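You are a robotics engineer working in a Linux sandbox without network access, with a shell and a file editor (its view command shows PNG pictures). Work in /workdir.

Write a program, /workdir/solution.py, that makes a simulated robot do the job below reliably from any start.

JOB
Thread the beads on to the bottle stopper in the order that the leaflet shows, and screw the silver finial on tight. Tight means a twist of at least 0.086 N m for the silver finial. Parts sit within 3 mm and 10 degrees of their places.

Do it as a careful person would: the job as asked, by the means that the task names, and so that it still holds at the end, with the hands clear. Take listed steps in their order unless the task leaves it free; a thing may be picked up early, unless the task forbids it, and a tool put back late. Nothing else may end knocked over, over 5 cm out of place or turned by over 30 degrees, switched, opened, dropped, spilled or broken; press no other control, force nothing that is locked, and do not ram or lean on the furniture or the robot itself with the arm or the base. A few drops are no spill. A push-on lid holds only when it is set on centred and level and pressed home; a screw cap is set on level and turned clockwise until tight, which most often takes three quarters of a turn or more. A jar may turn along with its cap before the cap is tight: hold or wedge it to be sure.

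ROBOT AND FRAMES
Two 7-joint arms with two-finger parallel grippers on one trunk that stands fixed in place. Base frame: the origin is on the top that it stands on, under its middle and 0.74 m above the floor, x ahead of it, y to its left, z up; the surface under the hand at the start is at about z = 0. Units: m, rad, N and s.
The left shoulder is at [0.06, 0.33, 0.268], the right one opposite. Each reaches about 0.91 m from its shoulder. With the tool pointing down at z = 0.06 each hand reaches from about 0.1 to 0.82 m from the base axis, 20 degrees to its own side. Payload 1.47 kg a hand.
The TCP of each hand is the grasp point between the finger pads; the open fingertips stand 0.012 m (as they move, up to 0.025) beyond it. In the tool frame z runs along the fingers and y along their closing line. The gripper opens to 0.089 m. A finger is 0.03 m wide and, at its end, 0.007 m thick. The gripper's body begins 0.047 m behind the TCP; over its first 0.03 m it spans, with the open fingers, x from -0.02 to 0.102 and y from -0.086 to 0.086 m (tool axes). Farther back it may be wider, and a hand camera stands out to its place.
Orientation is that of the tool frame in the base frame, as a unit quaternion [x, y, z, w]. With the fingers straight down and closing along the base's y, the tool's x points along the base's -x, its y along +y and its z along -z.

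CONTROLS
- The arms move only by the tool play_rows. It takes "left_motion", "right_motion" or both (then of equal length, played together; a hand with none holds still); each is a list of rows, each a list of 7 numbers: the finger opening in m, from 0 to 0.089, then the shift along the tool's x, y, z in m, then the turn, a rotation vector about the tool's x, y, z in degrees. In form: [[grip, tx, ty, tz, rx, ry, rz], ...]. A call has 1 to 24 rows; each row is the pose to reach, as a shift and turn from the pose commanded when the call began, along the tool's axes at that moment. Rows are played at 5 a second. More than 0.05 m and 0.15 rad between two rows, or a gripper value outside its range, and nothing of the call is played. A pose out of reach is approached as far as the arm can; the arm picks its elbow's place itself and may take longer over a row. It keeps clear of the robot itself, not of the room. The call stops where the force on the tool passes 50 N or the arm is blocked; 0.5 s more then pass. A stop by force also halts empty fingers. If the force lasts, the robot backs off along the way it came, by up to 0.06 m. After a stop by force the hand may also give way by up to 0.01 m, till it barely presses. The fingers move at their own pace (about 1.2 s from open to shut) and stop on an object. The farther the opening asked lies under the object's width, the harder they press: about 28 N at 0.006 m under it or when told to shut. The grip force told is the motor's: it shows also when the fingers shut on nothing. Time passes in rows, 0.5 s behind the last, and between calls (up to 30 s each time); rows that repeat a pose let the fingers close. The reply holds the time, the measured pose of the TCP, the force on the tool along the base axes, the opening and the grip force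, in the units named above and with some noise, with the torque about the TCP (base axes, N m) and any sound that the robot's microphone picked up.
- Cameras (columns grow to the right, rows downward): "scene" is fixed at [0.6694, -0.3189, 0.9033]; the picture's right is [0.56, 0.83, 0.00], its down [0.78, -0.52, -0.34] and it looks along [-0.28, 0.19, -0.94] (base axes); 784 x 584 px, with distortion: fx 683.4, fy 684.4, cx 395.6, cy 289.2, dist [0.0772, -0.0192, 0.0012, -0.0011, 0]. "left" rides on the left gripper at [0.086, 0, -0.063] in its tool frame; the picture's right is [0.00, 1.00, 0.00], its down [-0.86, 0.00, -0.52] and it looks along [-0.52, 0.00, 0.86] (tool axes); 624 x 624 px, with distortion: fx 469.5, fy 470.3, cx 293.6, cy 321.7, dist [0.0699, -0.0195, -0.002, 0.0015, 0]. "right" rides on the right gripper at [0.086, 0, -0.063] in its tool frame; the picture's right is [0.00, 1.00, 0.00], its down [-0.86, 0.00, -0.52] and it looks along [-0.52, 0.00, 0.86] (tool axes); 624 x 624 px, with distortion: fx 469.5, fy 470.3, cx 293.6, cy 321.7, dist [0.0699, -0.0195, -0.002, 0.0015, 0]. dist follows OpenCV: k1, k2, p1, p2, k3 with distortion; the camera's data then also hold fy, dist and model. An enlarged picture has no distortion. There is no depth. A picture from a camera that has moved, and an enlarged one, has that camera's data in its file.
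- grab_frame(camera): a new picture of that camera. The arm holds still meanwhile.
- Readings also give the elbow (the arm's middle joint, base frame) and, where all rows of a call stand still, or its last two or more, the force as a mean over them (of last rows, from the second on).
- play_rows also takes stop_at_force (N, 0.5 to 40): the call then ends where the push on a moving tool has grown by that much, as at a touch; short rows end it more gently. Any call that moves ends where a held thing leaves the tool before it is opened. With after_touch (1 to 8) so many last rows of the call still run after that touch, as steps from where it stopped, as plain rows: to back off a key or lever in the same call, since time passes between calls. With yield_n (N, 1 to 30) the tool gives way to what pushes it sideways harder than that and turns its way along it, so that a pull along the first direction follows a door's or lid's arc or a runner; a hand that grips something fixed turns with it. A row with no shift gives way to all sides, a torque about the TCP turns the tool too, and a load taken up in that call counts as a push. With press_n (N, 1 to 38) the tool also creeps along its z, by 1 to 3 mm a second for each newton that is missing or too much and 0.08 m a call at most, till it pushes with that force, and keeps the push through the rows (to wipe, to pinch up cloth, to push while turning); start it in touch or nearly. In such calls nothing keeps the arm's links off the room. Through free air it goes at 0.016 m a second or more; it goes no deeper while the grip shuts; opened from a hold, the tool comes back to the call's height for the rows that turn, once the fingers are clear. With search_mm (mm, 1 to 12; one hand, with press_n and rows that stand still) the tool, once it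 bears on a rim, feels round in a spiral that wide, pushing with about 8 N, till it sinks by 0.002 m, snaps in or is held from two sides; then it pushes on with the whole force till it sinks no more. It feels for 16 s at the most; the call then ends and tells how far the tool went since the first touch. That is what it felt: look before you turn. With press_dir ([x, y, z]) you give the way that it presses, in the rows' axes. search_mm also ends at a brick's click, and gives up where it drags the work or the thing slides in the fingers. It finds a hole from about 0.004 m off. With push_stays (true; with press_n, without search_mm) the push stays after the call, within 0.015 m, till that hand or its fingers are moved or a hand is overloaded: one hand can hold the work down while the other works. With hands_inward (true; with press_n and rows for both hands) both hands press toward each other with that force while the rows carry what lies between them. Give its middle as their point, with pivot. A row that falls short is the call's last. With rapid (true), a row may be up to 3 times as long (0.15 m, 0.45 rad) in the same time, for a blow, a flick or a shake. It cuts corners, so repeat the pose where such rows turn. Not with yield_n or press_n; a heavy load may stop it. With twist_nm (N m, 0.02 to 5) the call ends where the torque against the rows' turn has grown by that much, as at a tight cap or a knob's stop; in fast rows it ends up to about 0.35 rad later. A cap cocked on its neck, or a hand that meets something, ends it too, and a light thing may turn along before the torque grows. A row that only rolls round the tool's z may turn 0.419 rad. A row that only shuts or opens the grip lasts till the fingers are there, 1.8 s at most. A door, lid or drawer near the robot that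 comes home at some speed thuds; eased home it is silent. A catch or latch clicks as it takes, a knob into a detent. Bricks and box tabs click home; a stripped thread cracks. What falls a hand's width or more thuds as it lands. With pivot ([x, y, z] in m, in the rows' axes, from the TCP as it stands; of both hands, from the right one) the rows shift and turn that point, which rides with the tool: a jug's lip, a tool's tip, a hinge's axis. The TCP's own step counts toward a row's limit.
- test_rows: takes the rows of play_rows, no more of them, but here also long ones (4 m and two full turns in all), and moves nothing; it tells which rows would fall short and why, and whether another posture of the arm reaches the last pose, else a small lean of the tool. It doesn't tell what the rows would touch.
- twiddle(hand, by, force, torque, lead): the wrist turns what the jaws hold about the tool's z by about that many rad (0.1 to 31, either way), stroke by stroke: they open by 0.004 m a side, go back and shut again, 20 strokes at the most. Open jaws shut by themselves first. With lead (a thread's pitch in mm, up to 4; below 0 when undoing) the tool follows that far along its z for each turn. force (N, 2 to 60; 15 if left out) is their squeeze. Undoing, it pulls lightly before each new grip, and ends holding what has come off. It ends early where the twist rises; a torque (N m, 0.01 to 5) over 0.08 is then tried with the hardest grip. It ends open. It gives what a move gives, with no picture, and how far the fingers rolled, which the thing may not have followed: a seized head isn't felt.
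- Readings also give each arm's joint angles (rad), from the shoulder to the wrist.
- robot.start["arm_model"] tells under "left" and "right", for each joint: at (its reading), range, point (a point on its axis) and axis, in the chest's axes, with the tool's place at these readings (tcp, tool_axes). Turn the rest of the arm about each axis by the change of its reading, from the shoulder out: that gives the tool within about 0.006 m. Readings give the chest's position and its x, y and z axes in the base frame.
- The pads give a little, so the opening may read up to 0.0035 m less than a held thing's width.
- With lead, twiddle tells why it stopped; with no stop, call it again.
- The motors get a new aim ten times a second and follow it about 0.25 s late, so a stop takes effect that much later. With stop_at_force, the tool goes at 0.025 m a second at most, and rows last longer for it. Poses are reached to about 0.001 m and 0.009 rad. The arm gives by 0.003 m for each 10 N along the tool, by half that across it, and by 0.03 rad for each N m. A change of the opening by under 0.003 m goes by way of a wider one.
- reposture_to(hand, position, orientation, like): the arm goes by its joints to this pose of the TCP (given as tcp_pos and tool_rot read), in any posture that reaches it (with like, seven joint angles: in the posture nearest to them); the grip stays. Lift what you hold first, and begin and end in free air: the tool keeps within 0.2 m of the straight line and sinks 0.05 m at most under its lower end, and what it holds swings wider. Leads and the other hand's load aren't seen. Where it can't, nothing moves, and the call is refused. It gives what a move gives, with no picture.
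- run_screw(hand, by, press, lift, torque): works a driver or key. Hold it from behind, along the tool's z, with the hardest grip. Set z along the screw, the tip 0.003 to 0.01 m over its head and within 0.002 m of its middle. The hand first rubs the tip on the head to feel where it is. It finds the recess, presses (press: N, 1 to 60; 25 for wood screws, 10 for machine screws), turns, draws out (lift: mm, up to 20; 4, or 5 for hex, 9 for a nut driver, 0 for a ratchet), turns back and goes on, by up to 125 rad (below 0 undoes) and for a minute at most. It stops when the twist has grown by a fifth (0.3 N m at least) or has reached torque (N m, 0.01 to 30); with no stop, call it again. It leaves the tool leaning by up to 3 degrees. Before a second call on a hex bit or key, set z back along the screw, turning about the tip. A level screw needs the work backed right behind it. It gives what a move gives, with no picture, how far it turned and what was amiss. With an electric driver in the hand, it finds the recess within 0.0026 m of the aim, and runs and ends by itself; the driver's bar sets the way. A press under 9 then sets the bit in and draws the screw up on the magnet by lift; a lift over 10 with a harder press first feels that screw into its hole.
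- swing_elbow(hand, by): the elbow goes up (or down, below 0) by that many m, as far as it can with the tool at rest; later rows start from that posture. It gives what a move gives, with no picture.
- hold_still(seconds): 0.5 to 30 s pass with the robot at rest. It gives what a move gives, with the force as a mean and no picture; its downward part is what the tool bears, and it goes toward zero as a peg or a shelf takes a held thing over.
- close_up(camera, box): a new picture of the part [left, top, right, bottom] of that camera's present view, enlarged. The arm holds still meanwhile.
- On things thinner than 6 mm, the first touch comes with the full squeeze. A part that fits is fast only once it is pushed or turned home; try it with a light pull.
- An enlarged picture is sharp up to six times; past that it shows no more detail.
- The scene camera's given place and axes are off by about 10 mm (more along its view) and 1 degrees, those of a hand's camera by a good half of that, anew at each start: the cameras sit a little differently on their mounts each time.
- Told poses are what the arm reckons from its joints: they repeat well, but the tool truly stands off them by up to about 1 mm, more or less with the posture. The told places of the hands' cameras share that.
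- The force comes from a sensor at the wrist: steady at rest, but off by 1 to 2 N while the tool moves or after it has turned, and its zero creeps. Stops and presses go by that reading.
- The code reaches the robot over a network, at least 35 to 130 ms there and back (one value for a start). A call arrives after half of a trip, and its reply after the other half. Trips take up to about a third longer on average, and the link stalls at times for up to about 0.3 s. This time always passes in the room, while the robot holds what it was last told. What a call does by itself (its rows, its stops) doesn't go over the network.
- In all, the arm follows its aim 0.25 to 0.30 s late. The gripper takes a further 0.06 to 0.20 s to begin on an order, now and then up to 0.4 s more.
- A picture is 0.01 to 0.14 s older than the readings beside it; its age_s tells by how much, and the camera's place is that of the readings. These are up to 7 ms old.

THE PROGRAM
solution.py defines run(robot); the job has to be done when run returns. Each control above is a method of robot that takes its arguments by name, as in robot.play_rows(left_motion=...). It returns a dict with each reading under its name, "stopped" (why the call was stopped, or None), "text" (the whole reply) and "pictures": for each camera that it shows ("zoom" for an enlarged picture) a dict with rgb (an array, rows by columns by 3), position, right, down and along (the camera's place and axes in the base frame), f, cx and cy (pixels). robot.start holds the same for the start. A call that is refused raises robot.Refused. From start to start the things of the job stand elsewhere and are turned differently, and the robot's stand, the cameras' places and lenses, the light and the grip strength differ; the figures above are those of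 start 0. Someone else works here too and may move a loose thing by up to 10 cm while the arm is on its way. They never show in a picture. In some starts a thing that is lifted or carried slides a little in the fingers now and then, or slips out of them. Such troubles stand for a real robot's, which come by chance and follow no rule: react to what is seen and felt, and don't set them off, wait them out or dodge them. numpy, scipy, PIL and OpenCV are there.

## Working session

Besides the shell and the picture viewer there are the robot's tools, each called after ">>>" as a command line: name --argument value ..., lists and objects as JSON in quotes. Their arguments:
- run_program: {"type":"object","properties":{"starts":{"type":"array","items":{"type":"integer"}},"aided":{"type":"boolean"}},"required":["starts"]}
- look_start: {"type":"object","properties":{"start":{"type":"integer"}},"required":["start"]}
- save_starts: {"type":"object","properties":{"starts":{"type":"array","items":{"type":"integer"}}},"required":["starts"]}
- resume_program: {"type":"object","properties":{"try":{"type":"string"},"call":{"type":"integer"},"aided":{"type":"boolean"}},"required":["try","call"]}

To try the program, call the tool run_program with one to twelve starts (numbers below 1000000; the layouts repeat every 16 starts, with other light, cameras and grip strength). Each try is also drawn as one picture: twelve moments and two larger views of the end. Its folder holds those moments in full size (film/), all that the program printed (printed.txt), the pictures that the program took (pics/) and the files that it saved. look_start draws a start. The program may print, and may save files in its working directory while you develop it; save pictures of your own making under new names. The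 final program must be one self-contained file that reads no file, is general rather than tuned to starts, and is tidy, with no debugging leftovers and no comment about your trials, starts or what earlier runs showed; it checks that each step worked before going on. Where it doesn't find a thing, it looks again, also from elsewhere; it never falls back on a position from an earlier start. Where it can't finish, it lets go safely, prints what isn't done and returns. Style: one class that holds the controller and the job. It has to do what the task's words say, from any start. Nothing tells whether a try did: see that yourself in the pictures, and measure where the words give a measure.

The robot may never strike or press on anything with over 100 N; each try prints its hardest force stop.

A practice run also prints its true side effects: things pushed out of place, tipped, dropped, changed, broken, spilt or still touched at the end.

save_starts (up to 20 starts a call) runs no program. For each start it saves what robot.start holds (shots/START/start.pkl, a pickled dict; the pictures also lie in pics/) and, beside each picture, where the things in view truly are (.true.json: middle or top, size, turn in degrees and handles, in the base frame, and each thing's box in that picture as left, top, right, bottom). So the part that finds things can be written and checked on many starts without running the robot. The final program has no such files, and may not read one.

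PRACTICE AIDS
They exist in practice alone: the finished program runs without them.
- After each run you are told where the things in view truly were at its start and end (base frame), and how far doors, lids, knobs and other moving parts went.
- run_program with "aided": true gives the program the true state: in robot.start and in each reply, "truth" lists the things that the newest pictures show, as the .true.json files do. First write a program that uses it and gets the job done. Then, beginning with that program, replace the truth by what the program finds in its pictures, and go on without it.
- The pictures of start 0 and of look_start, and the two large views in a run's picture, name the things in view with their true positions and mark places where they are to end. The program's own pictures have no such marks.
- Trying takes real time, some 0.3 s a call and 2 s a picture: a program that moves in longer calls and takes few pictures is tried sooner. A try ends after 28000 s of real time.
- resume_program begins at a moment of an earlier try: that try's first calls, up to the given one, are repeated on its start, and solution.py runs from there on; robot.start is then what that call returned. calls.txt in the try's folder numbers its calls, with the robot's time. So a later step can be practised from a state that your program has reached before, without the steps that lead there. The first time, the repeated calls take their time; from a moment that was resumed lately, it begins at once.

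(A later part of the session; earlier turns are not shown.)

```bash
cd /workdir && ls && ls dev src runs && cat dev/mk.sh && cat src/a_head.py src/b_shapes.py
```

```text
dev
pics
runs
shots
solution.py
src
start0
dev:
cal.pkl
cal2.pkl
ds.py
e1.py
e10.py
e2.py
e3.py
e4.py
e5.py
e6.py
e7.py
e8.py
e9.py
k1.py
k2.py
lib.py
mk.sh
mont.py
poses.pkl
sol.py
t1.py
t2.py
t3.py
t4.py
t5.py
t6.py
t7.py
t8.py
t9.py

runs:
003_start4
004_start0
005_start4
005_start7
006_start3
007_start3
008_start3
009_start3
010_start3
011_start3
012_start3
013_start100
013_start103
013_start111
013_start97
014_start32
014_start33
014_start34
014_start35
014_start36
014_start37
014_start38
014_start39
015_start40
015_start41
015_start42
015_start43
015_start44
015_start45
015_start46
015_start47

src:
a_head.py
b_shapes.py
c_vision.py
d_survey.py
#!/bin/bash
cd /workdir; cat src/*.py > dev/sol.py
"""Threads beads on to a bottle stopper in the leaflet's order and screws the finial on tight."""
from types import SimpleNamespace as Record

import cv2
import numpy as np
from scipy.optimize import least_squares
from scipy.spatial.transform import Rotation

MM = 0.001
UP = np.array([0.0, 0.0, 1.0])
DOWN = np.diag([-1.0, 1.0, -1.0])


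# ---------------------------------------------------------------- geometry

def unit(v):
    return v / np.maximum(np.linalg.norm(v, axis=-1, keepdims=True), 1e-12)


def turn(vector):
    return Rotation.from_rotvec(vector).as_matrix()


def turn_of(matrix):
    return Rotation.from_matrix(matrix).as_rotvec()


def about(axis, degrees):
    return turn(np.eye(3)['xyz'.index(axis)] * np.radians(degrees))


def tool(yaw, pitch=0.0):
    """Tool axes: fingers down, camera on the robot's side at yaw 0; pitch raises the camera."""
    return about('z', yaw) @ DOWN @ about('y', pitch)


def between(a, b):
    """The least turn that takes direction a to direction b."""
    axis = np.cross(a, b)
    if np.linalg.norm(axis) < 1e-9:
        axis = np.cross(a, [0.8, 0.6, 0.0])
    return turn(unit(axis) * np.arccos(np.clip(a @ b, -1, 1)))


def angle(a, b):
    return np.degrees(np.arccos(np.clip(a @ b, -1, 1)))


def grid(*spans):
    """All points of a box about the origin; each span is (half width, step)."""
    ticks = [step * np.arange(-round(half / step), round(half / step) + 1) for half, step in spans]
    return np.stack(np.meshgrid(*ticks, indexing='ij'), -1).reshape(-1, len(spans))


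def attitudes(max_tilt):
    """Axes of a turned part, about 10 degrees apart, leaning by up to max_tilt."""
    return [about('z', azimuth) @ about('y', tilt) for tilt in range(0, max_tilt + 1, 10)
            for azimuth in np.linspace(0, 360, max(1, round(36 * np.sin(np.radians(tilt)))), endpoint=False)]


# ---------------------------------------------------------------- shapes

def lathe(profile, sides=36, smooth=False, pace=1.5):
    """Edge model of a turned shape from its (radius, height) profile in mm, bottom to top."""
    radius, height = np.array(profile, float).T * MM
    phase = np.arange(sides) * 2 * np.pi / sides
    corner = np.stack([np.outer(radius, np.cos(phase)), np.outer(radius, np.sin(phase)),
                       np.outer(height, np.ones(sides))], -1)
    beside = np.roll(corner, -1, axis=1)
    face = unit(np.cross(beside[1:] - corner[:-1], corner[1:] - beside[:-1]))
    last = len(profile) - 2
    edges = [(corner[k], beside[k], face[k - 1], face[k], not smooth or k in (1, last)) for k in range(1, last + 1)]
    edges += [(corner[k], corner[k + 1], np.roll(face[k], 1, axis=0), face[k], sides <= 12)
              for k in range(last + 1) if height[k + 1] != height[k]]
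    rows = []
    for a, b, one, other, crease in edges:
        count = int(np.ceil(np.linalg.norm(b[0] - a[0]) / (pace * MM)))
        rows += [np.column_stack([a + (b - a) * (i + 0.5) / count, (b - a) / count, one, other, np.full(sides, crease)])
                 for i in range(count)]
    rows = np.vstack(rows)
    return Record(point=rows[:, :3], step=rows[:, 3:6], one=rows[:, 6:9], other=rows[:, 9:12], crease=rows[:, 12] > 0,
                  radii=radius, heights=height, radius=radius.max(), height=np.ptp(height), sides=sides)


def bead(upper_half, **options):
    return lathe([(r, -z) for r, z in upper_half[::-1]] + upper_half, **options)


SPACER = bead([(10.5, 3.8), (9.7, 5.0), (3.85, 5.0), (0, 5.0)])
DRUM = bead([(13.5, 5.5), (11.5, 7.6), (3.8, 7.6), (0, 7.6)])
FACETED = bead([(13.0, 5.0), (7.5, 11.0), (3.85, 11.0), (0, 11.0)], sides=12)
PEARL = bead([(12.1 * np.cos(a), 11.75 * np.sin(a)) for a in np.linspace(0.1, 1.25, 7)] + [(0, 11.15)], smooth=True)
FINIAL = lathe([(0, -12.8), (3.4, -12.8), (8.6, -12.8), (8.6, -10.6), (12.5, -6.7), (12.5, 4.3), (10.5, 9.3),
                (5.95, 12.8), (0, 12.8)])
ROD_TIP = lathe([(2.0, -8.0), (2.0, -7.0), (2.0, -1.2), (1.0, 0), (0, 0)], sides=24, smooth=True, pace=0.5)
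STAND = lathe([(34.1, -50), (34.1, -49.5), (34.1, 0), (13.35, 0), (13.35, 10.9), (0, 13)], sides=48, pace=3)


# ---------------------------------------------------------------- the kit

# A colour is (log red/green, log blue/green), less that of the board.
KINDS = {
    'gold spacer': Record(shape=SPACER, colour=(0.04, -0.65), height=10 * MM),
    'teal faceted bead': Record(shape=FACETED, colour=(-1.2, 0.3), height=22 * MM),
    'purple faceted bead': Record(shape=FACETED, colour=(0.23, 1.03), height=22 * MM),
    'red pearl': Record(shape=PEARL, colour=(0.96, 0.3), height=21 * MM),
    'pink drum': Record(shape=DRUM, colour=(0.39, 0.53), height=15 * MM),
    'white pearl': Record(shape=PEARL, colour=(-0.15, 0.22), height=21 * MM),
    'silver finial': Record(shape=FINIAL, colour=(-0.18, 0.27), height=26 * MM),
}
CAP = 'silver finial'
BACKDROPS = [(0.0, 0.0), (-0.10, 0.08), (-0.16, 0.13), (0.07, -0.07)]  # board, table, floor, holder
PALETTE = np.array([kind.colour for kind in KINDS.values()] + BACKDROPS, np.float32)
PALE, FLOOR = list(KINDS).index('white pearl'), len(KINDS) + 2

# Heights over the table.
BOARD_TOP, PEG_TOP, HOLDER_TOP, SHOULDER_TOP, THREAD_FOOT, ROD_TOP = 0.008, 0.018, 0.058, 0.072, 0.150, 0.158
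# Places in the board's frame, about its middle.
BOARD_HALF = np.array([0.10, 0.21])
HOLDER = np.array([-0.03, 0.0])
PEGS = np.array([(-0.005, -0.175), (-0.005, -0.115), (-0.005, 0.115),
                 (0.05, -0.145), (0.05, -0.085), (0.05, 0.085), (0.05, 0.145)])
# The leaflet's frame stands at the middle of its foot; its face is measured across and up the slope.
LEAFLET_HALF, LEAFLET_LENGTH = 0.21, 0.307
LEAFLET_FACE = np.array([[0.0, 1.0, 0.0], [-0.5, 0.0, 0.866]])
STEP_ICONS = np.array([(-0.136 + 0.0808 * (step % 5), 0.2625 - 0.1325 * (step // 5)) for step in range(1, 6)])
```

```bash
cd /workdir && cat src/c_vision.py src/d_survey.py
```

```text
# ---------------------------------------------------------------- cameras and edge fitting

def make_view(picture, mount_error):
    """A picture as an ideal pinhole view, its camera's told place corrected by mount_error."""
    rgb = np.ascontiguousarray(picture['rgb'])
    f, centre = picture['f'], np.array([picture['cx'], picture['cy']])
    if 'dist' in picture:
        real = np.array([[f, 0, centre[0]], [0, picture['fy'], centre[1]], [0, 0, 1]])
        ideal = np.array([[f, 0, centre[0]], [0, f, centre[1]], [0, 0, 1]])
        maps = cv2.initUndistortRectifyMap(real, np.array(picture['dist']), None, ideal, rgb.shape[1::-1], cv2.CV_32FC1)
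        view = Record(image=cv2.remap(rgb, *maps, cv2.INTER_LINEAR, borderMode=cv2.BORDER_REPLICATE), f=f, centre=centre)
    else:
        image = cv2.resize(rgb.astype(np.float32), None, fx=0.5, fy=0.5, interpolation=cv2.INTER_AREA)
        view = Record(image=image, f=f / 2, centre=(centre - 0.5) / 2, tensors=[])
        for sigma in (0.7, 2.2):
            soft = cv2.GaussianBlur(np.log(image + 12), (0, 0), sigma)
            gx, gy = cv2.Sobel(soft, -1, 1, 0, scale=1 / 8), cv2.Sobel(soft, -1, 0, 1, scale=1 / 8)
            view.tensors.append(np.dstack([(gx * gx).sum(2), (gx * gy).sum(2), (gy * gy).sum(2)]))
        view.grain = 0.003 + np.sqrt(np.median(view.tensors[0][..., 0] + view.tensors[0][..., 2]))
    axes = Rotation.from_matrix(np.array([picture['right'], picture['down'], picture['along']]).T).as_matrix()
    view.told = np.array(picture['position']), axes
    return remount(view, mount_error)


def remount(view, mount_error):
    position, axes = view.told
    view.position, view.axes = position + axes @ mount_error[:3], axes @ turn(mount_error[3:])
    return view


def project(view, points):
    local = (points - view.position) @ view.axes
    return view.centre + view.f * local[..., :2] / np.maximum(local[..., 2:], 1e-3)


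def on_level(view, pixels, z):
    """Where the rays through these pixels meet the level z."""
    flat = (pixels - view.centre) / view.f
    rays = np.concatenate([flat, np.ones_like(flat[..., :1])], -1) @ view.axes.T
    return view.position + rays * (z - view.position[2]) / np.minimum(rays[..., 2:], -1e-3)


def sample(image, pixels):
    """Image values at an (n, m, 2) array of pixels; zero outside the picture."""
    return cv2.remap(image, pixels.astype(np.float32), None, cv2.INTER_LINEAR)


def sharpness(tensors, normal):
    """Strength of sharp edges across this normal; soft shadows and crossing edges count for nothing."""
    x, y = normal[..., 0], normal[..., 1]
    fine, coarse = (np.maximum(t[..., 0] * x * x + 2 * t[..., 1] * x * y + t[..., 2] * y * y, 0) for t in tensors)
    lengthwise = np.maximum(tensors[0][..., 0] + tensors[0][..., 2] - fine, 0)
    return np.maximum(np.sqrt(fine) - np.sqrt(coarse) - 0.7 * np.sqrt(lengthwise), 0)


def outline(view, shape, centre, axes):
    """The shape's visible edges: points in space, their pixels, normals in the picture and lengths."""
    sight = (view.position - centre) @ axes - shape.point
    one, other = (np.einsum('ij,ij->i', sight, face) > 0 for face in (shape.one, shape.other))
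    seen = np.flatnonzero((one != other) | (one & other & shape.crease))
    point, sight = shape.point[seen], sight[seen]
    reach = (shape.heights - point[:, 2:]) / (sight[:, 2:] + 1e-12)
    crossing = np.hypot(point[:, :1] + reach * sight[:, :1], point[:, 1:2] + reach * sight[:, 1:2])
    seen = seen[~((reach > 1e-4) & (crossing < 0.95 * shape.radii)).any(1)]
    points = centre + shape.point[seen] @ axes.T
    pixels = project(view, points)
    step = project(view, points + shape.step[seen] @ axes.T) - pixels
    return points, pixels, unit(step[:, ::-1] * [1, -1]), np.linalg.norm(step, axis=1)


def scan(views, shape, centre, candidates, offsets):
    """Coarse search: for each candidate attitude its score and the best place among the offsets."""
    shrink, bins = (3 if shape.radius > 5 * MM else 1), 12
    totals = np.zeros((len(candidates), len(offsets)), np.float32)
    for view in views:
        shifts = np.rint((project(view, centre + offsets) - project(view, centre)) / shrink).astype(int)
        low, size = shifts.min(0), np.ptp(shifts, axis=0) + 1
        maps = []
        for phase in np.arange(bins) * np.pi / bins:
            edge = sharpness(view.tensors, np.array([np.cos(phase), np.sin(phase)], np.float32))
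            edge = cv2.dilate(edge / (edge + view.grain), np.ones((shrink, shrink)))[::shrink, ::shrink]
            maps.append(cv2.GaussianBlur(edge, (0, 0), 0.7))
        pad = size.max()
        maps = np.pad(np.array(maps), ((0, 0), (pad, pad), (pad, pad)))
        windows = np.lib.stride_tricks.sliding_window_view(maps, size[::-1], axis=(1, 2))
        for total, axes in zip(totals, candidates):
            _, pixels, normals, lengths = outline(view, shape, centre, axes)
            x, y = np.clip(np.rint(pixels / shrink).astype(int) + low + pad, 0, np.array(windows.shape[2:0:-1]) - 1).T
            phase = np.rint(np.arctan2(normals[:, 1], normals[:, 0]) * bins / np.pi).astype(int) % bins
            score = np.tensordot((lengths / lengths.sum()).astype(np.float32), windows[phase, y, x], 1)
            total += score[shifts[:, 1] - low[1], shifts[:, 0] - low[0]]
    return totals.max(1) / len(views), centre + offsets[totals.argmax(1)]


def nearest_edges(view, pixels, normals, width):
    """For each model edge the offset in pixels to the likeliest picture edge, and a weight from 0 to 1."""
    ticks = np.arange(-np.ceil(2 * width) - 1, np.ceil(2 * width) + 2)
    line = pixels[:, None] + ticks[:, None] * normals[:, None]
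    edge = sharpness([sample(t, line) for t in view.tensors], normals[:, None])
    before, here, after = edge[:, :-2], edge[:, 1:-1], edge[:, 2:]
    offset = ticks[1:-1] + np.clip((after - before) / np.maximum(4 * here - 2 * before - 2 * after, 1e-9), -0.5, 0.5)
    weight = (here >= before) * (here >= after) * here / (here + view.grain) * np.exp(-0.5 * (offset / width) ** 2)
    best = np.arange(len(pixels)), weight.argmax(1)
    return offset[best], weight[best]


def refine(views, shape, centre, axes, prior=None, widths=(4, 4, 3, 3, 2, 2, 1.5, 1.5, 1, 1, 1)):
    """Fits the shape's edges to the views; prior is (centre, axis, 6 x 6 inverse spread)."""
    slack = np.zeros((len(views), 2))
    for width in widths:
        size = 6 + slack.size
        normal_matrix, pull, scores = np.diag([1e3] * 3 + [1.0] * 3 + [0.0] * slack.size), np.zeros(size), []
        for i, view in enumerate(views):
            points, pixels, normals, lengths = outline(view, shape, centre, axes)
            scale = view.f / ((centre - view.position) @ view.axes[:, 2])
            offset, weight = nearest_edges(view, pixels + slack[i] * scale, normals, width)
            scores.append(weight @ lengths / lengths.sum())
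            depthwise = -np.einsum('ij,ij->i', normals, pixels - view.centre) / view.f
            across = np.column_stack([normals, depthwise]) @ view.axes.T
            own = slice(6 + 2 * i, 8 + 2 * i)
            jacobian = np.zeros((len(points), size))
            jacobian[:, :3], jacobian[:, 3:6], jacobian[:, own] = across, np.cross(points - centre, across), normals
            weighted = jacobian.T * weight * lengths / lengths.sum() / (0.05 * MM) ** 2
            normal_matrix += weighted @ jacobian
            pull += weighted @ (offset / scale)
            stiffness = (0.3 * MM if len(views) > 1 else 0.001 * MM) ** -2
            normal_matrix[own, own] += stiffness * np.eye(2)
            pull[own] -= stiffness * slack[i]
        if prior is not None:
            information = prior[2].T @ prior[2]
            normal_matrix[:6, :6] += information
            pull[:6] += information @ np.r_[prior[0] - centre, np.cross(axes[:, 2], prior[1])]
        step = np.linalg.solve(normal_matrix, pull)
        if shape.sides > 12:
            step[3:6] -= axes[:, 2] * (step[3:6] @ axes[:, 2])
        centre, axes, slack = centre + step[:3], turn(step[3:6]) @ axes, slack + step[6:].reshape(-1, 2)
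    return Record(centre=centre, axes=axes, axis=axes[:, 2], score=np.mean(scores), scores=scores, slack=slack)


def fit(views, shape, centre, candidates, offsets, prior=None, tries=6):
    """The pose of the shape that explains the views best."""
    if shape.sides <= 12:
        candidates = [axes @ about('z', spin) for axes in candidates for spin in (0, 10, 20)]
    scores, centres = scan(views, shape, centre, candidates, offsets)
    chosen = []
    for i in np.argsort(-scores):
        if len(chosen) < tries and all(angle(candidates[i][:, 2], candidates[j][:, 2]) > 15 for j in chosen):
            chosen.append(i)
    return max((refine(views, shape, centres[i], candidates[i], prior) for i in chosen), key=lambda pose: pose.score)


# ---------------------------------------------------------------- finding things in wide views

def to_base(frame, points):
    """Points given in a frame (x, y, yaw) that stands on the table; frames may be stacked."""
    x, y, yaw = np.moveaxis(frame, -1, 0)[..., None]
    c, s = np.cos(yaw), np.sin(yaw)
    return np.stack([x + c * points[:, 0] - s * points[:, 1], y + s * points[:, 0] + c * points[:, 1],
                     points[:, 2] + 0 * x], -1)


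def from_base(frame, points):
    return (points - [frame[0], frame[1], 0]) @ turn(UP * frame[2])


def colours(view, points):
    """The colours seen at these points; NaN outside the picture and, in a wide view, by the fingers."""
    if not hasattr(view, 'chroma'):
        log = np.log(cv2.GaussianBlur(view.image.astype(np.float32), (0, 0), 1) + 6)
        view.chroma = log[..., [0, 2]] - log[..., 1:2]
        rows, columns = np.indices(log.shape[:2])
        if not hasattr(view, 'tensors'):
            view.chroma[(rows > view.centre[1] + 0.14 * view.f) & (abs(columns - view.centre[0]) > 0.29 * view.f)] = np.nan
        view.chroma[[0, -1]] = view.chroma[:, [0, -1]] = np.nan
    pixels = np.clip(np.rint(project(view, points)), 0, np.array(view.chroma.shape[1::-1]) - 1).astype(int)
    return view.chroma[pixels[..., 1], pixels[..., 0]]


def colour_class(colour):
    """The nearest entry of the palette; white and silver count as one."""
    nearest = np.linalg.norm(np.nan_to_num(colour)[..., None, :] - PALETTE, axis=-1).argmin(-1)
    return np.where(nearest == list(KINDS).index(CAP), PALE, nearest)


def board_rim(margin):
    x, y = BOARD_HALF
    long, short = np.linspace(-0.9, 0.9, 12) * y, np.linspace(-0.8, 0.8, 8) * x
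    return np.array([(side * (x + margin), along, BOARD_TOP) for side in (1, -1) for along in long]
                    + [(along, side * (y + margin), BOARD_TOP) for side in (1, -1) for along in short])


def leaflet_rim(margin):
    return np.array([(along * LEAFLET_HALF, 0.003 - margin) for along in np.linspace(-0.9, 0.9, 20)]
                    + [(side * (LEAFLET_HALF + margin), up) for side in (1, -1) for up in np.linspace(0.02, 0.14, 8)]
                    ) @ LEAFLET_FACE


def locate(views, rim, sign, frame, reach):
    """The frame whose rim is bluer inside than outside (sign 1) or browner (-1), and its mean contrast."""
    for step in (0.014, 0.005, 0.0015):
        options = frame + grid(*zip(reach, (step, step, 4 * step)))
        contrast = np.zeros(len(options))
        for view in views:
            inside, outside = (colours(view, to_base(options, rim(m))) @ [-1, 1] for m in (-step - MM, step + MM))
            contrast += np.nan_to_num(np.clip(sign * (inside - outside), -0.2, 0.2)).mean(1) / len(views)
        frame, reach = options[contrast.argmax()], np.array([2, 2, 8]) * step
    return frame, contrast.max()


def board_colour(views, board):
    spots = to_base(board, grid((0.09, 0.01), (0.2, 0.01), (0, 1)) + UP * BOARD_TOP)
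    return np.nanmedian(np.vstack([colours(view, spots) for view in views]), axis=0)


def read_steps(views, leaflet):
    """The beads that the leaflet's steps call for, by the colour of each step's icon; None if unclear."""
    order = []
    for icon in STEP_ICONS:
        spots = to_base(leaflet, (icon + grid((0.006, 0.001), (0.004, 0.001))) @ LEAFLET_FACE)
        seen = np.vstack([colours(view, spots) - view.cast for view in views])
        seen = seen[np.isfinite(seen[:, 0])]
        votes = np.bincount(np.linalg.norm(seen[:, None] - PALETTE[:PALE + 1], axis=-1).argmin(1), minlength=1)
        if votes.max() < 0.7 * max(len(seen), len(spots)):
            return None
        order.append(list(KINDS)[votes.argmax()])
    return order


def spot_parts(views, hidden):
    """Bead-sized patches of a part's colour on the table, clearest first."""
    step, level = 0.002, 0.018
    xs, ys = np.arange(0.15, 0.72, step), np.arange(-0.6, 0.6, step)
    plane = np.stack([*np.meshgrid(xs, ys, indexing='ij'), np.full((len(xs), len(ys)), level)], -1)
    radius = np.linalg.norm(grid((0.022, step), (0.022, step)), axis=1).reshape(23, 23)
    disc, ring = (np.float32(mask / mask.sum()) for mask in (radius < 0.0095, abs(radius - 0.019) < 0.003))
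    evidence, weight, seen = np.zeros((PALE + 1, len(xs), len(ys))), np.zeros((len(xs), len(ys))), []
    for view in views:
        colour = colours(view, plane) - view.cast
        colour[hidden(view.position, plane)] = np.nan
        seen.append(colour)
        label, clear = colour_class(colour), cv2.filter2D(np.float32(np.isfinite(colour[..., 0])), -1, disc) ** 2
        weight += clear
        for k in range(PALE + 1):
            alike = (label == k) | (label == FLOOR) & (k == PALE)
            evidence[k] += clear * (cv2.filter2D(np.float32(label == k), -1, disc) - cv2.filter2D(np.float32(alike), -1, ring))
    evidence = np.array([cv2.GaussianBlur(e, (0, 0), 1.5) for e in evidence / np.maximum(weight, 1)])
    best, found = evidence.max(0), []
    while best.max() > 0.25:
        i, j = np.unravel_index(best.argmax(), best.shape)
        patch = np.vstack([colour[max(i - 3, 0):i + 4, max(j - 3, 0):j + 4].reshape(-1, 2) for colour in seen])
        found.append(Record(centre=plane[i, j], label=evidence[:, i, j].argmax(), strength=best[i, j],
                            colour=np.nanmedian(patch, axis=0)))
        best[np.linalg.norm(plane - plane[i, j], axis=-1) < 0.019] = 0
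    return found


def hidden_by(eye, points, leaflet, rod, stack_top):
    """Which points the leaflet or the stand hides from the eye."""
    near, far = from_base(leaflet, points), from_base(leaflet, eye)
    depth, eye_depth = near @ np.cross(*LEAFLET_FACE), far @ np.cross(*LEAFLET_FACE)
    crossing = near + (far - near) * (np.minimum(depth, 0) / (depth - eye_depth + 1e-9))[..., None]
    hidden = (depth < 0.007) & (abs(crossing[..., 1]) < LEAFLET_HALF + 0.01) | (near[..., 0] < -0.05) & (abs(near[..., 1]) < 0.4)
    sight = (eye - points)[..., :2] / (eye - points)[..., 2:]
    closest = np.sum((rod[:2] - points[..., :2]) * sight, -1) / (np.sum(sight * sight, -1) + 1e-9)
    for radius, top in ((0.034, HOLDER_TOP), (0.016, stack_top), (0.004, ROD_TOP)):
        rise = np.clip(closest, 0, top - points[..., 2])[..., None]
        hidden |= np.linalg.norm(points[..., :2] + rise * sight - rod[:2], axis=-1) < radius
    return hidden
```

```bash
cd /workdir && cat dev/lib.py dev/e10.py dev/t2.py dev/ds.py
```

```text
import time, pickle, json
import numpy as np, cv2
from scipy.spatial.transform import Rotation as Rot
np.set_printoptions(precision=4, suppress=True, linewidth=160)
DOWN = np.array([[-1.,0,0],[0,1,0],[0,0,-1]])
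def rz(a): return Rot.from_euler('z', a, degrees=True).as_matrix()
def tool(yaw=0, pitch=0, roll=0):
    return rz(yaw) @ DOWN @ Rot.from_euler('y', pitch, degrees=True).as_matrix() @ Rot.from_euler('x', roll, degrees=True).as_matrix()
class R:
    def __init__(s, robot):
        s.r = robot; s.last = robot.start; s.grip = {'left':0.089,'right':0.089}; s.n=0; s.log=[]
    def pose(s, h):
        return np.array(s.last[h+'_tcp_pos']), Rot.from_quat(s.last[h+'_tool_rot']).as_matrix()
    def call(s, name, **k):
        t=time.time()
        out = getattr(s.r, name)(**k)
        if 'left_tcp_pos' in out: s.last = out
        s.dt=time.time()-t
        return out
    def move(s, h, p, Rm=None, grip=None, step=0.04, astep=0.14, hold=0, **k):
        if grip is not None: s.grip[h]=grip
        while True:
            p0, R0 = s.pose(h)
            if Rm is None: Rm = R0
            d = R0.T @ (np.array(p)-p0); w = Rot.from_matrix(R0.T@Rm).as_rotvec()
            n = int(max(1, np.ceil(np.linalg.norm(d)/step), np.ceil(np.linalg.norm(w)/astep)))
            m = min(n, 24-hold)
            rows = [[s.grip[h], *(d*(i+1)/n), *np.degrees(w*(i+1)/n)] for i in range(m)]
            rows += [rows[-1]]*hold
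            out = s.call('play_rows', **{h+'_motion':[[float(x) for x in r] for r in rows]}, **k)
            if m==n or out['stopped']: 
                if out['stopped']: print('STOPPED', out['stopped'])
                return out
    def keep(s, name, out, cam):
        p = out['pictures'][cam]
        d = dict(p); d['read']={k:v for k,v in out.items() if k not in('pictures','text')}
        pickle.dump(d, open(name+'.pkl','wb'))
        return p
    def grab(s, cam, name):
        return s.keep(name, s.call('grab_frame', camera=cam), cam)
    def zoom(s, cam, box, name):
        return s.keep(name, s.call('close_up', camera=cam, box=[float(b) for b in box]), 'zoom')
def project(p, X):
    d = np.atleast_2d(X)-p['position']
    x = d@p['right']/(d@p['along']); y = d@p['down']/(d@p['along'])
    if 'dist' in p:
        k1,k2,p1,p2,k3 = p['dist']; r2=x*x+y*y; g=1+k1*r2+k2*r2**2+k3*r2**3
        x,y = x*g+2*p1*x*y+p2*(r2+2*x*x), y*g+p1*(r2+2*y*y)+2*p2*x*y
    return np.stack([p['cx']+p['f']*x, p['cy']+p.get('fy',p['f'])*y],-1)
def tip(gap): return 0.012+np.sqrt(0.055**2-(gap/2-0.0089)**2)-0.042
class Kin:
    def __init__(s, start, h):
        m = start['arm_model'][h]; s.at=np.array(m['at']); s.pt=np.array(m['point']); s.ax=np.array(m['axis'])
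        s.ax/=np.linalg.norm(s.ax,axis=1)[:,None]
        s.tcp=np.array(m['tcp']); s.R=np.array(m['tool_axes']).T; s.rng=np.array(m['range'])
        s.cp=np.array(start['chest position'])
    def fk(s,q):
        Rm=np.eye(3); t=s.cp.copy(); P=[];A=[]
        for i in range(7):
            P.append(Rm@s.pt[i]+t); A.append(Rm@s.ax[i])
            Ri=Rot.from_rotvec(s.ax[i]*(q[i]-s.at[i])).as_matrix()
            t=t+Rm@(s.pt[i]-Ri@s.pt[i]); Rm=Rm@Ri
        return Rm@s.tcp+t, Rm@s.R, np.array(P), np.array(A)
    def ik(s,p,Rm,q,it=60):
        q=np.array(q,float)
        for _ in range(it):
            pp,RR,P,A=s.fk(q)
            e=np.r_[p-pp,0.3*Rot.from_matrix(Rm@RR.T).as_rotvec()]
            if np.linalg.norm(e)<1e-4: break
            J=np.vstack([np.cross(A,pp-P).T,0.3*A.T])
            dq=J.T@np.linalg.solve(J@J.T+1e-4*np.eye(6),e)
            q=np.clip(q+dq*min(1,0.3/np.abs(dq).max()),s.rng[:,0],s.rng[:,1])
        return q,np.linalg.norm(e)
def brief(out,h):
    return 't=%.1f p=%s F=%s M=%s gap=%.4f gf=%.1f st=%s'%(out['clock'],out[h+'_tcp_pos'],out[h+'_wrist_force'],out[h+'_moment'],out[h+'_finger_gap'],out[h+'_gripper_force'],out['stopped'])+''.join('\n   | '+l for l in out['text'].split('\n') if not l.startswith(('left_','right_','chest','clock','left joints','right joints')))
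def run(robot):
    r=R(robot); K={h:Kin(robot.start,h) for h in('left','right')}; log=[]; T={}
    def note(out):
        for t in out['truth']:
            k=t['name'].split()[0]
            if k=='gold': k+=str(int(np.linalg.norm(np.array(t['centre'])-T['gold0']['centre'])>0.02)) if 'gold0' in T else '0'
            T[k]=t
    def go(h,p,Rm):
        q=canon(K[h],h,np.array(p),Rm)
        if q is None: print('unreach',h,p); return False
        try: out=r.call('reposture_to',hand=h,position=[float(x) for x in p],orientation=list(Rot.from_matrix(Rm).as_quat()),like=list(q))
        except robot.Refused as e: print('refused',e); return False
        if out['stopped']: print(h,np.array(p),q,out['stopped'])
        return True
    def pic(cam,tag,at=None,half=None):
        if at is None: out=r.call('grab_frame',camera=cam); p=out['pictures'][cam]
        else:
            tp,Rm=r.pose(cam); c=dict(robot.start['pictures'][cam]); A=Rm@CAM
            c.update(position=tp+Rm@MOUNT,right=A[:,0],down=A[:,1],along=A[:,2])
            uv=project(c,at)[0]; w=max(52,c['f']*half/((at-c['position'])@c['along'])); uv=np.clip(uv,w,624-w)
            out=r.call('close_up',camera=cam,box=[uv[0]-w,uv[1]-w,uv[0]+w,uv[1]+w]); p=out['pictures']['zoom']
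        if at is None: note(out)
        log.append(dict(cam=cam,tag=tag,T=dict(T),read={k:v for k,v in r.last.items() if k not in('pictures','text')},**{k:v for k,v in p.items() if k!='rgb'}))
    def aim(at,Rm,u,v,z):
        ray=Rm@CAM@[u,v,1]; off=Rm@MOUNT
        return at+ray*(z+off[2]-at[2])/ray[2]-off
    note(robot.start)
    PARK={'left':[0.33,0.5,0.33],'right':[0.33,-0.5,0.33]}
    go('right',PARK['right'],tool(180))
    for h,sg in(('left',1),('right',-1)):
        if go(h,[0.38,sg*0.17,0.38],tool(0,15)): pic(h,'near')
        if go(h,[0.46,sg*0.17,0.39],tool(180,20)): pic(h,'far')
        if go(h,[0.43,sg*0.1,0.34],tool(180,-28)): pic(h,'leaf')
        tipp=np.array(T['bottle']['centre']); tipp[2]=0.158; top=tipp*[1,1,0]+[0,0,0.06]
        for yaw,pitch,u,v,z in((180,0,0,0,0.33),(180,0,0,0.1,0.24),(260,0,-0.25,-0.2,0.24),(200,0,0.28,-0.1,0.24),(120,22,0,0.1,0.24),(90,0,-0.25,0.05,0.24),(30,0,0.25,-0.2,0.24)):
            Rm=tool(sg*yaw,pitch)
            if go(h,aim(tipp,Rm,u,v,z),Rm): pic(h,'stand',top,0.06); pic(h,'rod',tipp,0.025)
        go(h,PARK[h],tool(180))
    pic('scene','scene')
    if abs(T['white']['centre'][0]-0.396)<0.002:
        go('right',[0.45,-0.22,0.30],tool(-90,90+31))
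        for yaw in (90,180):
            go('left',[0.45,0.15,0.30],tool(yaw))
            for g in (0.045,0.025):
                r.move('left',r.pose('left')[0],grip=g,hold=8); pic('right','hand')
    pickle.dump(log,open('log.pkl','wb'))
from t1 import *
import pickle
def adjust(obs,marks0,zs):
    def res(x):
        out=[x[:3]/0.005,x[3:6]/0.008]; M=x[6:].reshape(-1,3); out.append((M[:,2]-zs)/0.0005)
        for v,k,px in obs:
            remount(v,x[:6]); d=(M[k]-v.position)@v.axes[:,2]
            out.append((project(v,M[k])-px)*d/v.f/0.0004)
        return np.concatenate(out)
    s=least_squares(res,np.r_[np.zeros(6),np.ravel(marks0)],x_scale=0.001,loss='cauchy',f_scale=3)
    return s.x,s.fun[6+len(zs):].reshape(-1,2)*0.4
if __name__=='__main__':
  ims=[];cal={}
  for s in (100,103,97,111):
    L=load('runs/013_start%d'%s)
    for h in('right','left'):
      obs=[]
      for l in L:
        if l['tag']!='rod' or l['cam']!=h: continue
        v=make_view(l,np.zeros(6)); c=np.array(l['T']['bottle']['centre']); c[2]=0.158
        p=fit([v],ROD_TIP,c,[np.eye(3)],grid((0.022,0.0002),(0.022,0.0002),(0,1)),prior=(c,UP,np.diag([10,10,1e4,300,300,0])))
        ims.append(crop(v,ROD_TIP,p,half=9,size=120)); obs.append((v,0,project(v,p.centre)))
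      x,r=adjust(obs,[c],[0.158]); cal[s,h]=x[:6]
      print(s,h,'t',x[:3]*1000,'r',np.degrees(x[3:6]),'tip',(x[6:]-c)*1000,'res',np.linalg.norm(r,axis=1))
  sheet(ims,16,'pics/m1.png'); pickle.dump(cal,open('dev/cal.pkl','wb'))
import pickle,glob,numpy as np,cv2
def load(run):
    log=pickle.load(open(run+'/log.pkl','rb'))
    fs=sorted(glob.glob(run+'/pics/*.png'))[3:]
    assert len(fs)==len(log),(len(fs),len(log))
    for l,f in zip(log,fs):
        l['file']=f; l['rgb']=cv2.imread(f)[:,:,::-1].copy()
    return log
```

```bash
cd /workdir && cat dev/e9.py | head -60; cat dev/t1.py dev/t6.py dev/t9.py; ls shots | head -30; ls shots/0; cat shots/0/*scene*.true.json 2>/dev/null | head -50
```

```text
MOUNT=np.array([0.086,0,-0.063]); CAM=np.array([[0,-0.857,-0.5155],[1,0,0],[0,-0.5155,0.857]])
def canon(K,h,p,Rm,j3=0.0):
    sg=1 if h=='left' else -1
    q=np.array([-sg*np.arctan2(p[1]-sg*0.33,p[0]-0.06),0.1,j3,2.0,0,1.1,0.0])
    _,R0,_,A=K.fk(q); M=R0.T@Rm
    q[6]=np.arctan2(M[1,0]-M[0,1],M[0,0]+M[1,1])*np.sign(A[6]@R0[:,2])
    for _ in range(40):
        pp,RR,P,A=K.fk(q)
        e=np.r_[p-pp,0.3*Rot.from_matrix(Rm@RR.T).as_rotvec()]
        if np.linalg.norm(e)<2e-4: break
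        J=np.vstack([np.cross(A,pp-P).T,0.3*A.T]); J[:,2]=0
        dq=J.T@np.linalg.solve(J@J.T+1e-4*np.eye(6),e)
        q=q+dq*min(1,0.4/np.abs(dq).max())
    else: return None
    q[6]=(q[6]+np.pi)%(2*np.pi)-np.pi
    if np.all(q>K.rng[:,0]+0.1) and np.all(q<K.rng[:,1]-0.1) and q[3]>0.75: return q
def run(robot):
    r=R(robot); K={h:Kin(robot.start,h) for h in('left','right')}; log=[]; T={}
    def note(out):
        for t in out['truth']:
            k=t['name'].split()[0]
            if k=='gold': k+=str(int(np.linalg.norm(np.array(t['centre'])-T['gold0']['centre'])>0.02)) if 'gold0' in T else '0'
            T[k]=t
    def go(h,p,Rm):
        q=canon(K[h],h,np.array(p),Rm)
        if q is None: print('unreach',h,p); return False
        t0=r.last['clock']
        try: out=r.call('reposture_to',hand=h,position=[float(x) for x in p],orientation=list(Rot.from_matrix(Rm).as_quat()),like=list(q))
        except robot.Refused as e: print('refused',e); return False
        print(h,'%.1f %.1f'%(out['clock']-t0,r.dt),np.array(p),np.abs(np.array(out[h+'_joint angles'])-q).max().round(2),out['stopped']); return True
    def pic(cam,tag,at=None,half=None):
        if at is None: out=r.call('grab_frame',camera=cam); p=out['pictures'][cam]
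        else:
            tp,Rm=r.pose(cam); c=dict(robot.start['pictures'][cam]); A=Rm@CAM
            c.update(position=tp+Rm@MOUNT,right=A[:,0],down=A[:,1],along=A[:,2])
            uv=project(c,at)[0]; w=max(52,c['f']*half/((at-c['position'])@c['along'])); uv=np.clip(uv,w,624-w)
            out=r.call('close_up',camera=cam,box=[uv[0]-w,uv[1]-w,uv[0]+w,uv[1]+w]); p=out['pictures']['zoom']
        if at is None: note(out)
        log.append(dict(cam=cam,tag=tag,T=dict(T),read={k:v for k,v in out.items() if k not in('pictures','text')},**{k:v for k,v in p.items() if k!='rgb'}))
    def aim(at,Rm,u,v,z):
        ray=Rm@CAM@[u,v,1]; off=Rm@MOUNT
        return at+ray*(z+off[2]-at[2])/ray[2]-off
    note(robot.start)
    PARK={'left':[0.33,0.5,0.33],'right':[0.33,-0.5,0.33]}
    for h in('right','left'): go(h,PARK[h],tool(180))
    pic('scene','scene')
    for h,sg in(('right',-1),('left',1)):
        for p,yaw in(([0.34,sg*0.33,0.38],180),([0.34,sg*0.1,0.38],180),([0.44,sg*0.02,0.38],sg*90)):
            if go(h,p,tool(yaw,20)): pic(h,'wide')
        if go(h,[0.42,sg*0.03,0.33],tool(180,-15)): pic(h,'leaf')
        tipp=np.array(T['bottle']['centre']); tipp[2]=0.158
        for yaw,pitch,u,v,z in((180,0,0,0,0.33),(180,0,0,0.25,0.24),(240,0,-0.35,-0.35,0.24),(270,0,0.35,-0.1,0.24),(150,22,0,0,0.24),(90,0,-0.35,-0.1,0.24),(40,0,0.35,-0.35,0.24),(90,-20,0,0,0.26)):
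            Rm=tool(sg*yaw,pitch)
            if go(h,aim(tipp,Rm,u,v,z),Rm): pic(h,'rod',tipp,0.02)
        for k in ('gold0','gold1','teal','white','pink','silver'):
            if k not in T: continue
            c=np.array(T[k]['centre'])
            if (c[1]>0)!=(h=='left'): continue
            n=0
            for base in (60,120,180):
import sys,time; sys.path.insert(0,'dev')
from sol import *; from ds import load
np.set_printoptions(precision=2,suppress=True,linewidth=150)
def draw(v,shape,p,sl=(0,0),k=2):
    im=cv2.resize(v.image,None,fx=k,fy=k,interpolation=cv2.INTER_CUBIC).clip(0,255).astype(np.uint8)[:,:,::-1].copy()
    _,px,_,_=outline(v,shape,p.centre,p.axes); sc=v.f/((p.centre-v.position)@v.axes[:,2])
    for q in (px+np.array(sl)*sc+0.5)*k-0.5: cv2.circle(im,tuple(np.rint(q*16).astype(int)),14,(0,255,0),-1,cv2.LINE_AA,4)
    return im
def crop(v,shape,p,sl=(0,0),half=16,size=300):
    im=draw(v,shape,p,sl); c=(project(v,p.centre)+0.5)*2; sc=2*v.f/((p.centre-v.position)@v.axes[:,2])
    w=int(half*MM*sc); return cv2.resize(cv2.getRectSubPix(im,(2*w,2*w),tuple(c)),(size,size),interpolation=cv2.INTER_AREA)
def sheet(ims,cols,f):
    ims=list(ims)
    while len(ims)%cols: ims.append(ims[0]*0)
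    cv2.imwrite(f,np.vstack([np.hstack(ims[i:i+cols]) for i in range(0,len(ims),cols)]))
if __name__=='__main__':
  ims=[]
  for s in (100,103,97,111):
    L=load('runs/013_start%d'%s)
    for l in L:
        if l['tag']!='rod': continue
        v=make_view(l,np.zeros(6)); c=np.array(l['T']['bottle']['centre']); c[2]=0.158
        t=time.time()
        p=fit([v],ROD_TIP,c,[np.eye(3)],grid((0.018,0.0002),(0.018,0.0002),(0,1)),prior=(c,UP,np.diag([10,10,1e4,300,300,0])))
        print(s,l['cam'],(p.centre-c)*1000,'%.2f'%p.score,'%.4f'%v.grain,'%.2f'%(time.time()-t))
        ims.append(crop(v,ROD_TIP,p,half=9,size=170))
  sheet(ims,11,'pics/m1.png')
from t2 import *
import glob
RUNS=sorted(glob.glob('runs/01[45]_*'))
if __name__=='__main__':
  cal={};items=[]
  mk=lambda a:lathe([(a[0],8),(a[0],a[1]),(a[2],a[1]),(a[2],a[3]),(2,72),(2,150)],sides=48,pace=2)
  a=np.array([36,58,13.35,70.])
  for run in RUNS:
    L=load(run)
    for h in('right','left'):
      obs=[]
      for l in L:
        if l['tag']!='rod' or l['cam']!=h: continue
        v=make_view(l,np.zeros(6)); c=np.array(l['T']['bottle']['centre']); c[2]=0.158
        p=fit([v],ROD_TIP,c,[np.eye(3)],grid((0.022,0.0002),(0.022,0.0002),(0,1)),prior=(c,UP,np.diag([10,10,1e4,300,300,0])))
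        obs.append((v,0,project(v,p.centre)))
      x,r=adjust(obs,[c],[0.158]); cal[run,h]=x[:6]
      print(run[-2:],h,'t',x[:3]*1000,'r',np.degrees(x[3:6]),'tip',(x[6:]-c)*1000,'res',np.linalg.norm(r,axis=1))
      if len(items)<6: items.append(([make_view(l,x[:6]) for l in L if l['tag']=='stand' and l['cam']==h],x[6:]-[0,0,0.158]))
  pickle.dump(cal,open('dev/cal2.pkl','wb'))
  pr=np.diag([10,10,1e5,3000,3000,0])
  def sc(a): sh=mk(a); return np.mean([refine(vs,sh,c,np.eye(3),(c,UP,pr),widths=(2,1,1)).score for vs,c in items])
  best=sc(a)
  for st in (0.8,0.4,0.2,0.1):
      for i in range(len(a)):
          for sg in (1,-1):
              while True:
                  b=a.copy(); b[i]+=sg*st; v=sc(b)
                  if v>best+1e-4: a=b; best=v
                  else: break
  print(a,best)
  vs,c=items[0]; p=refine(vs,mk(a),c,np.eye(3),(c,UP,pr))
  sheet([draw(v,mk(a),p,sl) for v,sl in zip(vs,p.slack)][:6],3,'pics/m1.png')
from t6 import *
cal=pickle.load(open('dev/cal2.pkl','rb'))
for run in RUNS:
    L=load(run); t0=time.time()
    W=[l for l in L if l['tag'] in('near','far','leaf')]; T=W[-1]['T']
    raw=[make_view(l,np.zeros(6)) for l in W[:2]]
    b0,c0=locate(raw,board_rim,-1,np.array([0.43,0,0]),(0.15,0.25,1.57))
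    V=[make_view(l,cal[run,l['cam']]) for l in W]; S=[v for v,l in zip(V,W) if l['tag']!='leaf']
    b,c=locate(S,board_rim,-1,b0,(0.03,0.03,0.1))
    lf,cl=locate(V[3:],leaflet_rim,1,np.array([0.26,0,0]),(0.12,0.2,0.5))
    t=T['stopper']; ft=np.array(t['centre'][:2])+0.099*np.array([np.sin(np.radians(t['yaw'])),-np.cos(np.radians(t['yaw']))])
    for k in(0,3):
        cast=board_colour(V[k:k+2],b)
        for v in V[k:k+3]: v.cast=cast
    rod=np.array(T['bottle']['centre'])
    o=read_steps([V[2],V[5]],lf)
    F=spot_parts(S,lambda e,p:hidden_by(e,p,lf,rod,0.072))
    good=[];bad=[]
    for f in F:
        k=min(T,key=lambda k:np.linalg.norm(T[k]['centre']-f.centre)); d=np.linalg.norm((T[k]['centre']-f.centre)[:2])
        if d<0.015 and list(KINDS)[f.label][:2]==k[:2].replace('si','wh'): good.append((f.strength,d*1000))
        else: bad.append('%s%s%.2f'%(list(KINDS)[f.label][:2],f.centre[:2],f.strength))
    vis=[]
    for icon in STEP_ICONS:
        sp=to_base(lf,(icon+grid((0.006,0.001),(0.004,0.001)))@LEAFLET_FACE); vis.append('%d%d'%tuple(9*np.isfinite(colours(v,sp)[:,0]).mean() for v in (V[2],V[5])))
    print(run[-2:],o and ''.join(x[0] for x in o),vis,len(good),'min %.2f maxd %.0f'%(min(good)[0],max(g[1] for g in good)),bad[:4])
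0
1
10
11
12
13
14
15
16
17
18
19
2
20
21
22
23
24
25
26
27
28
29
3
30
31
4
5
6
7
pics
start.pkl
```

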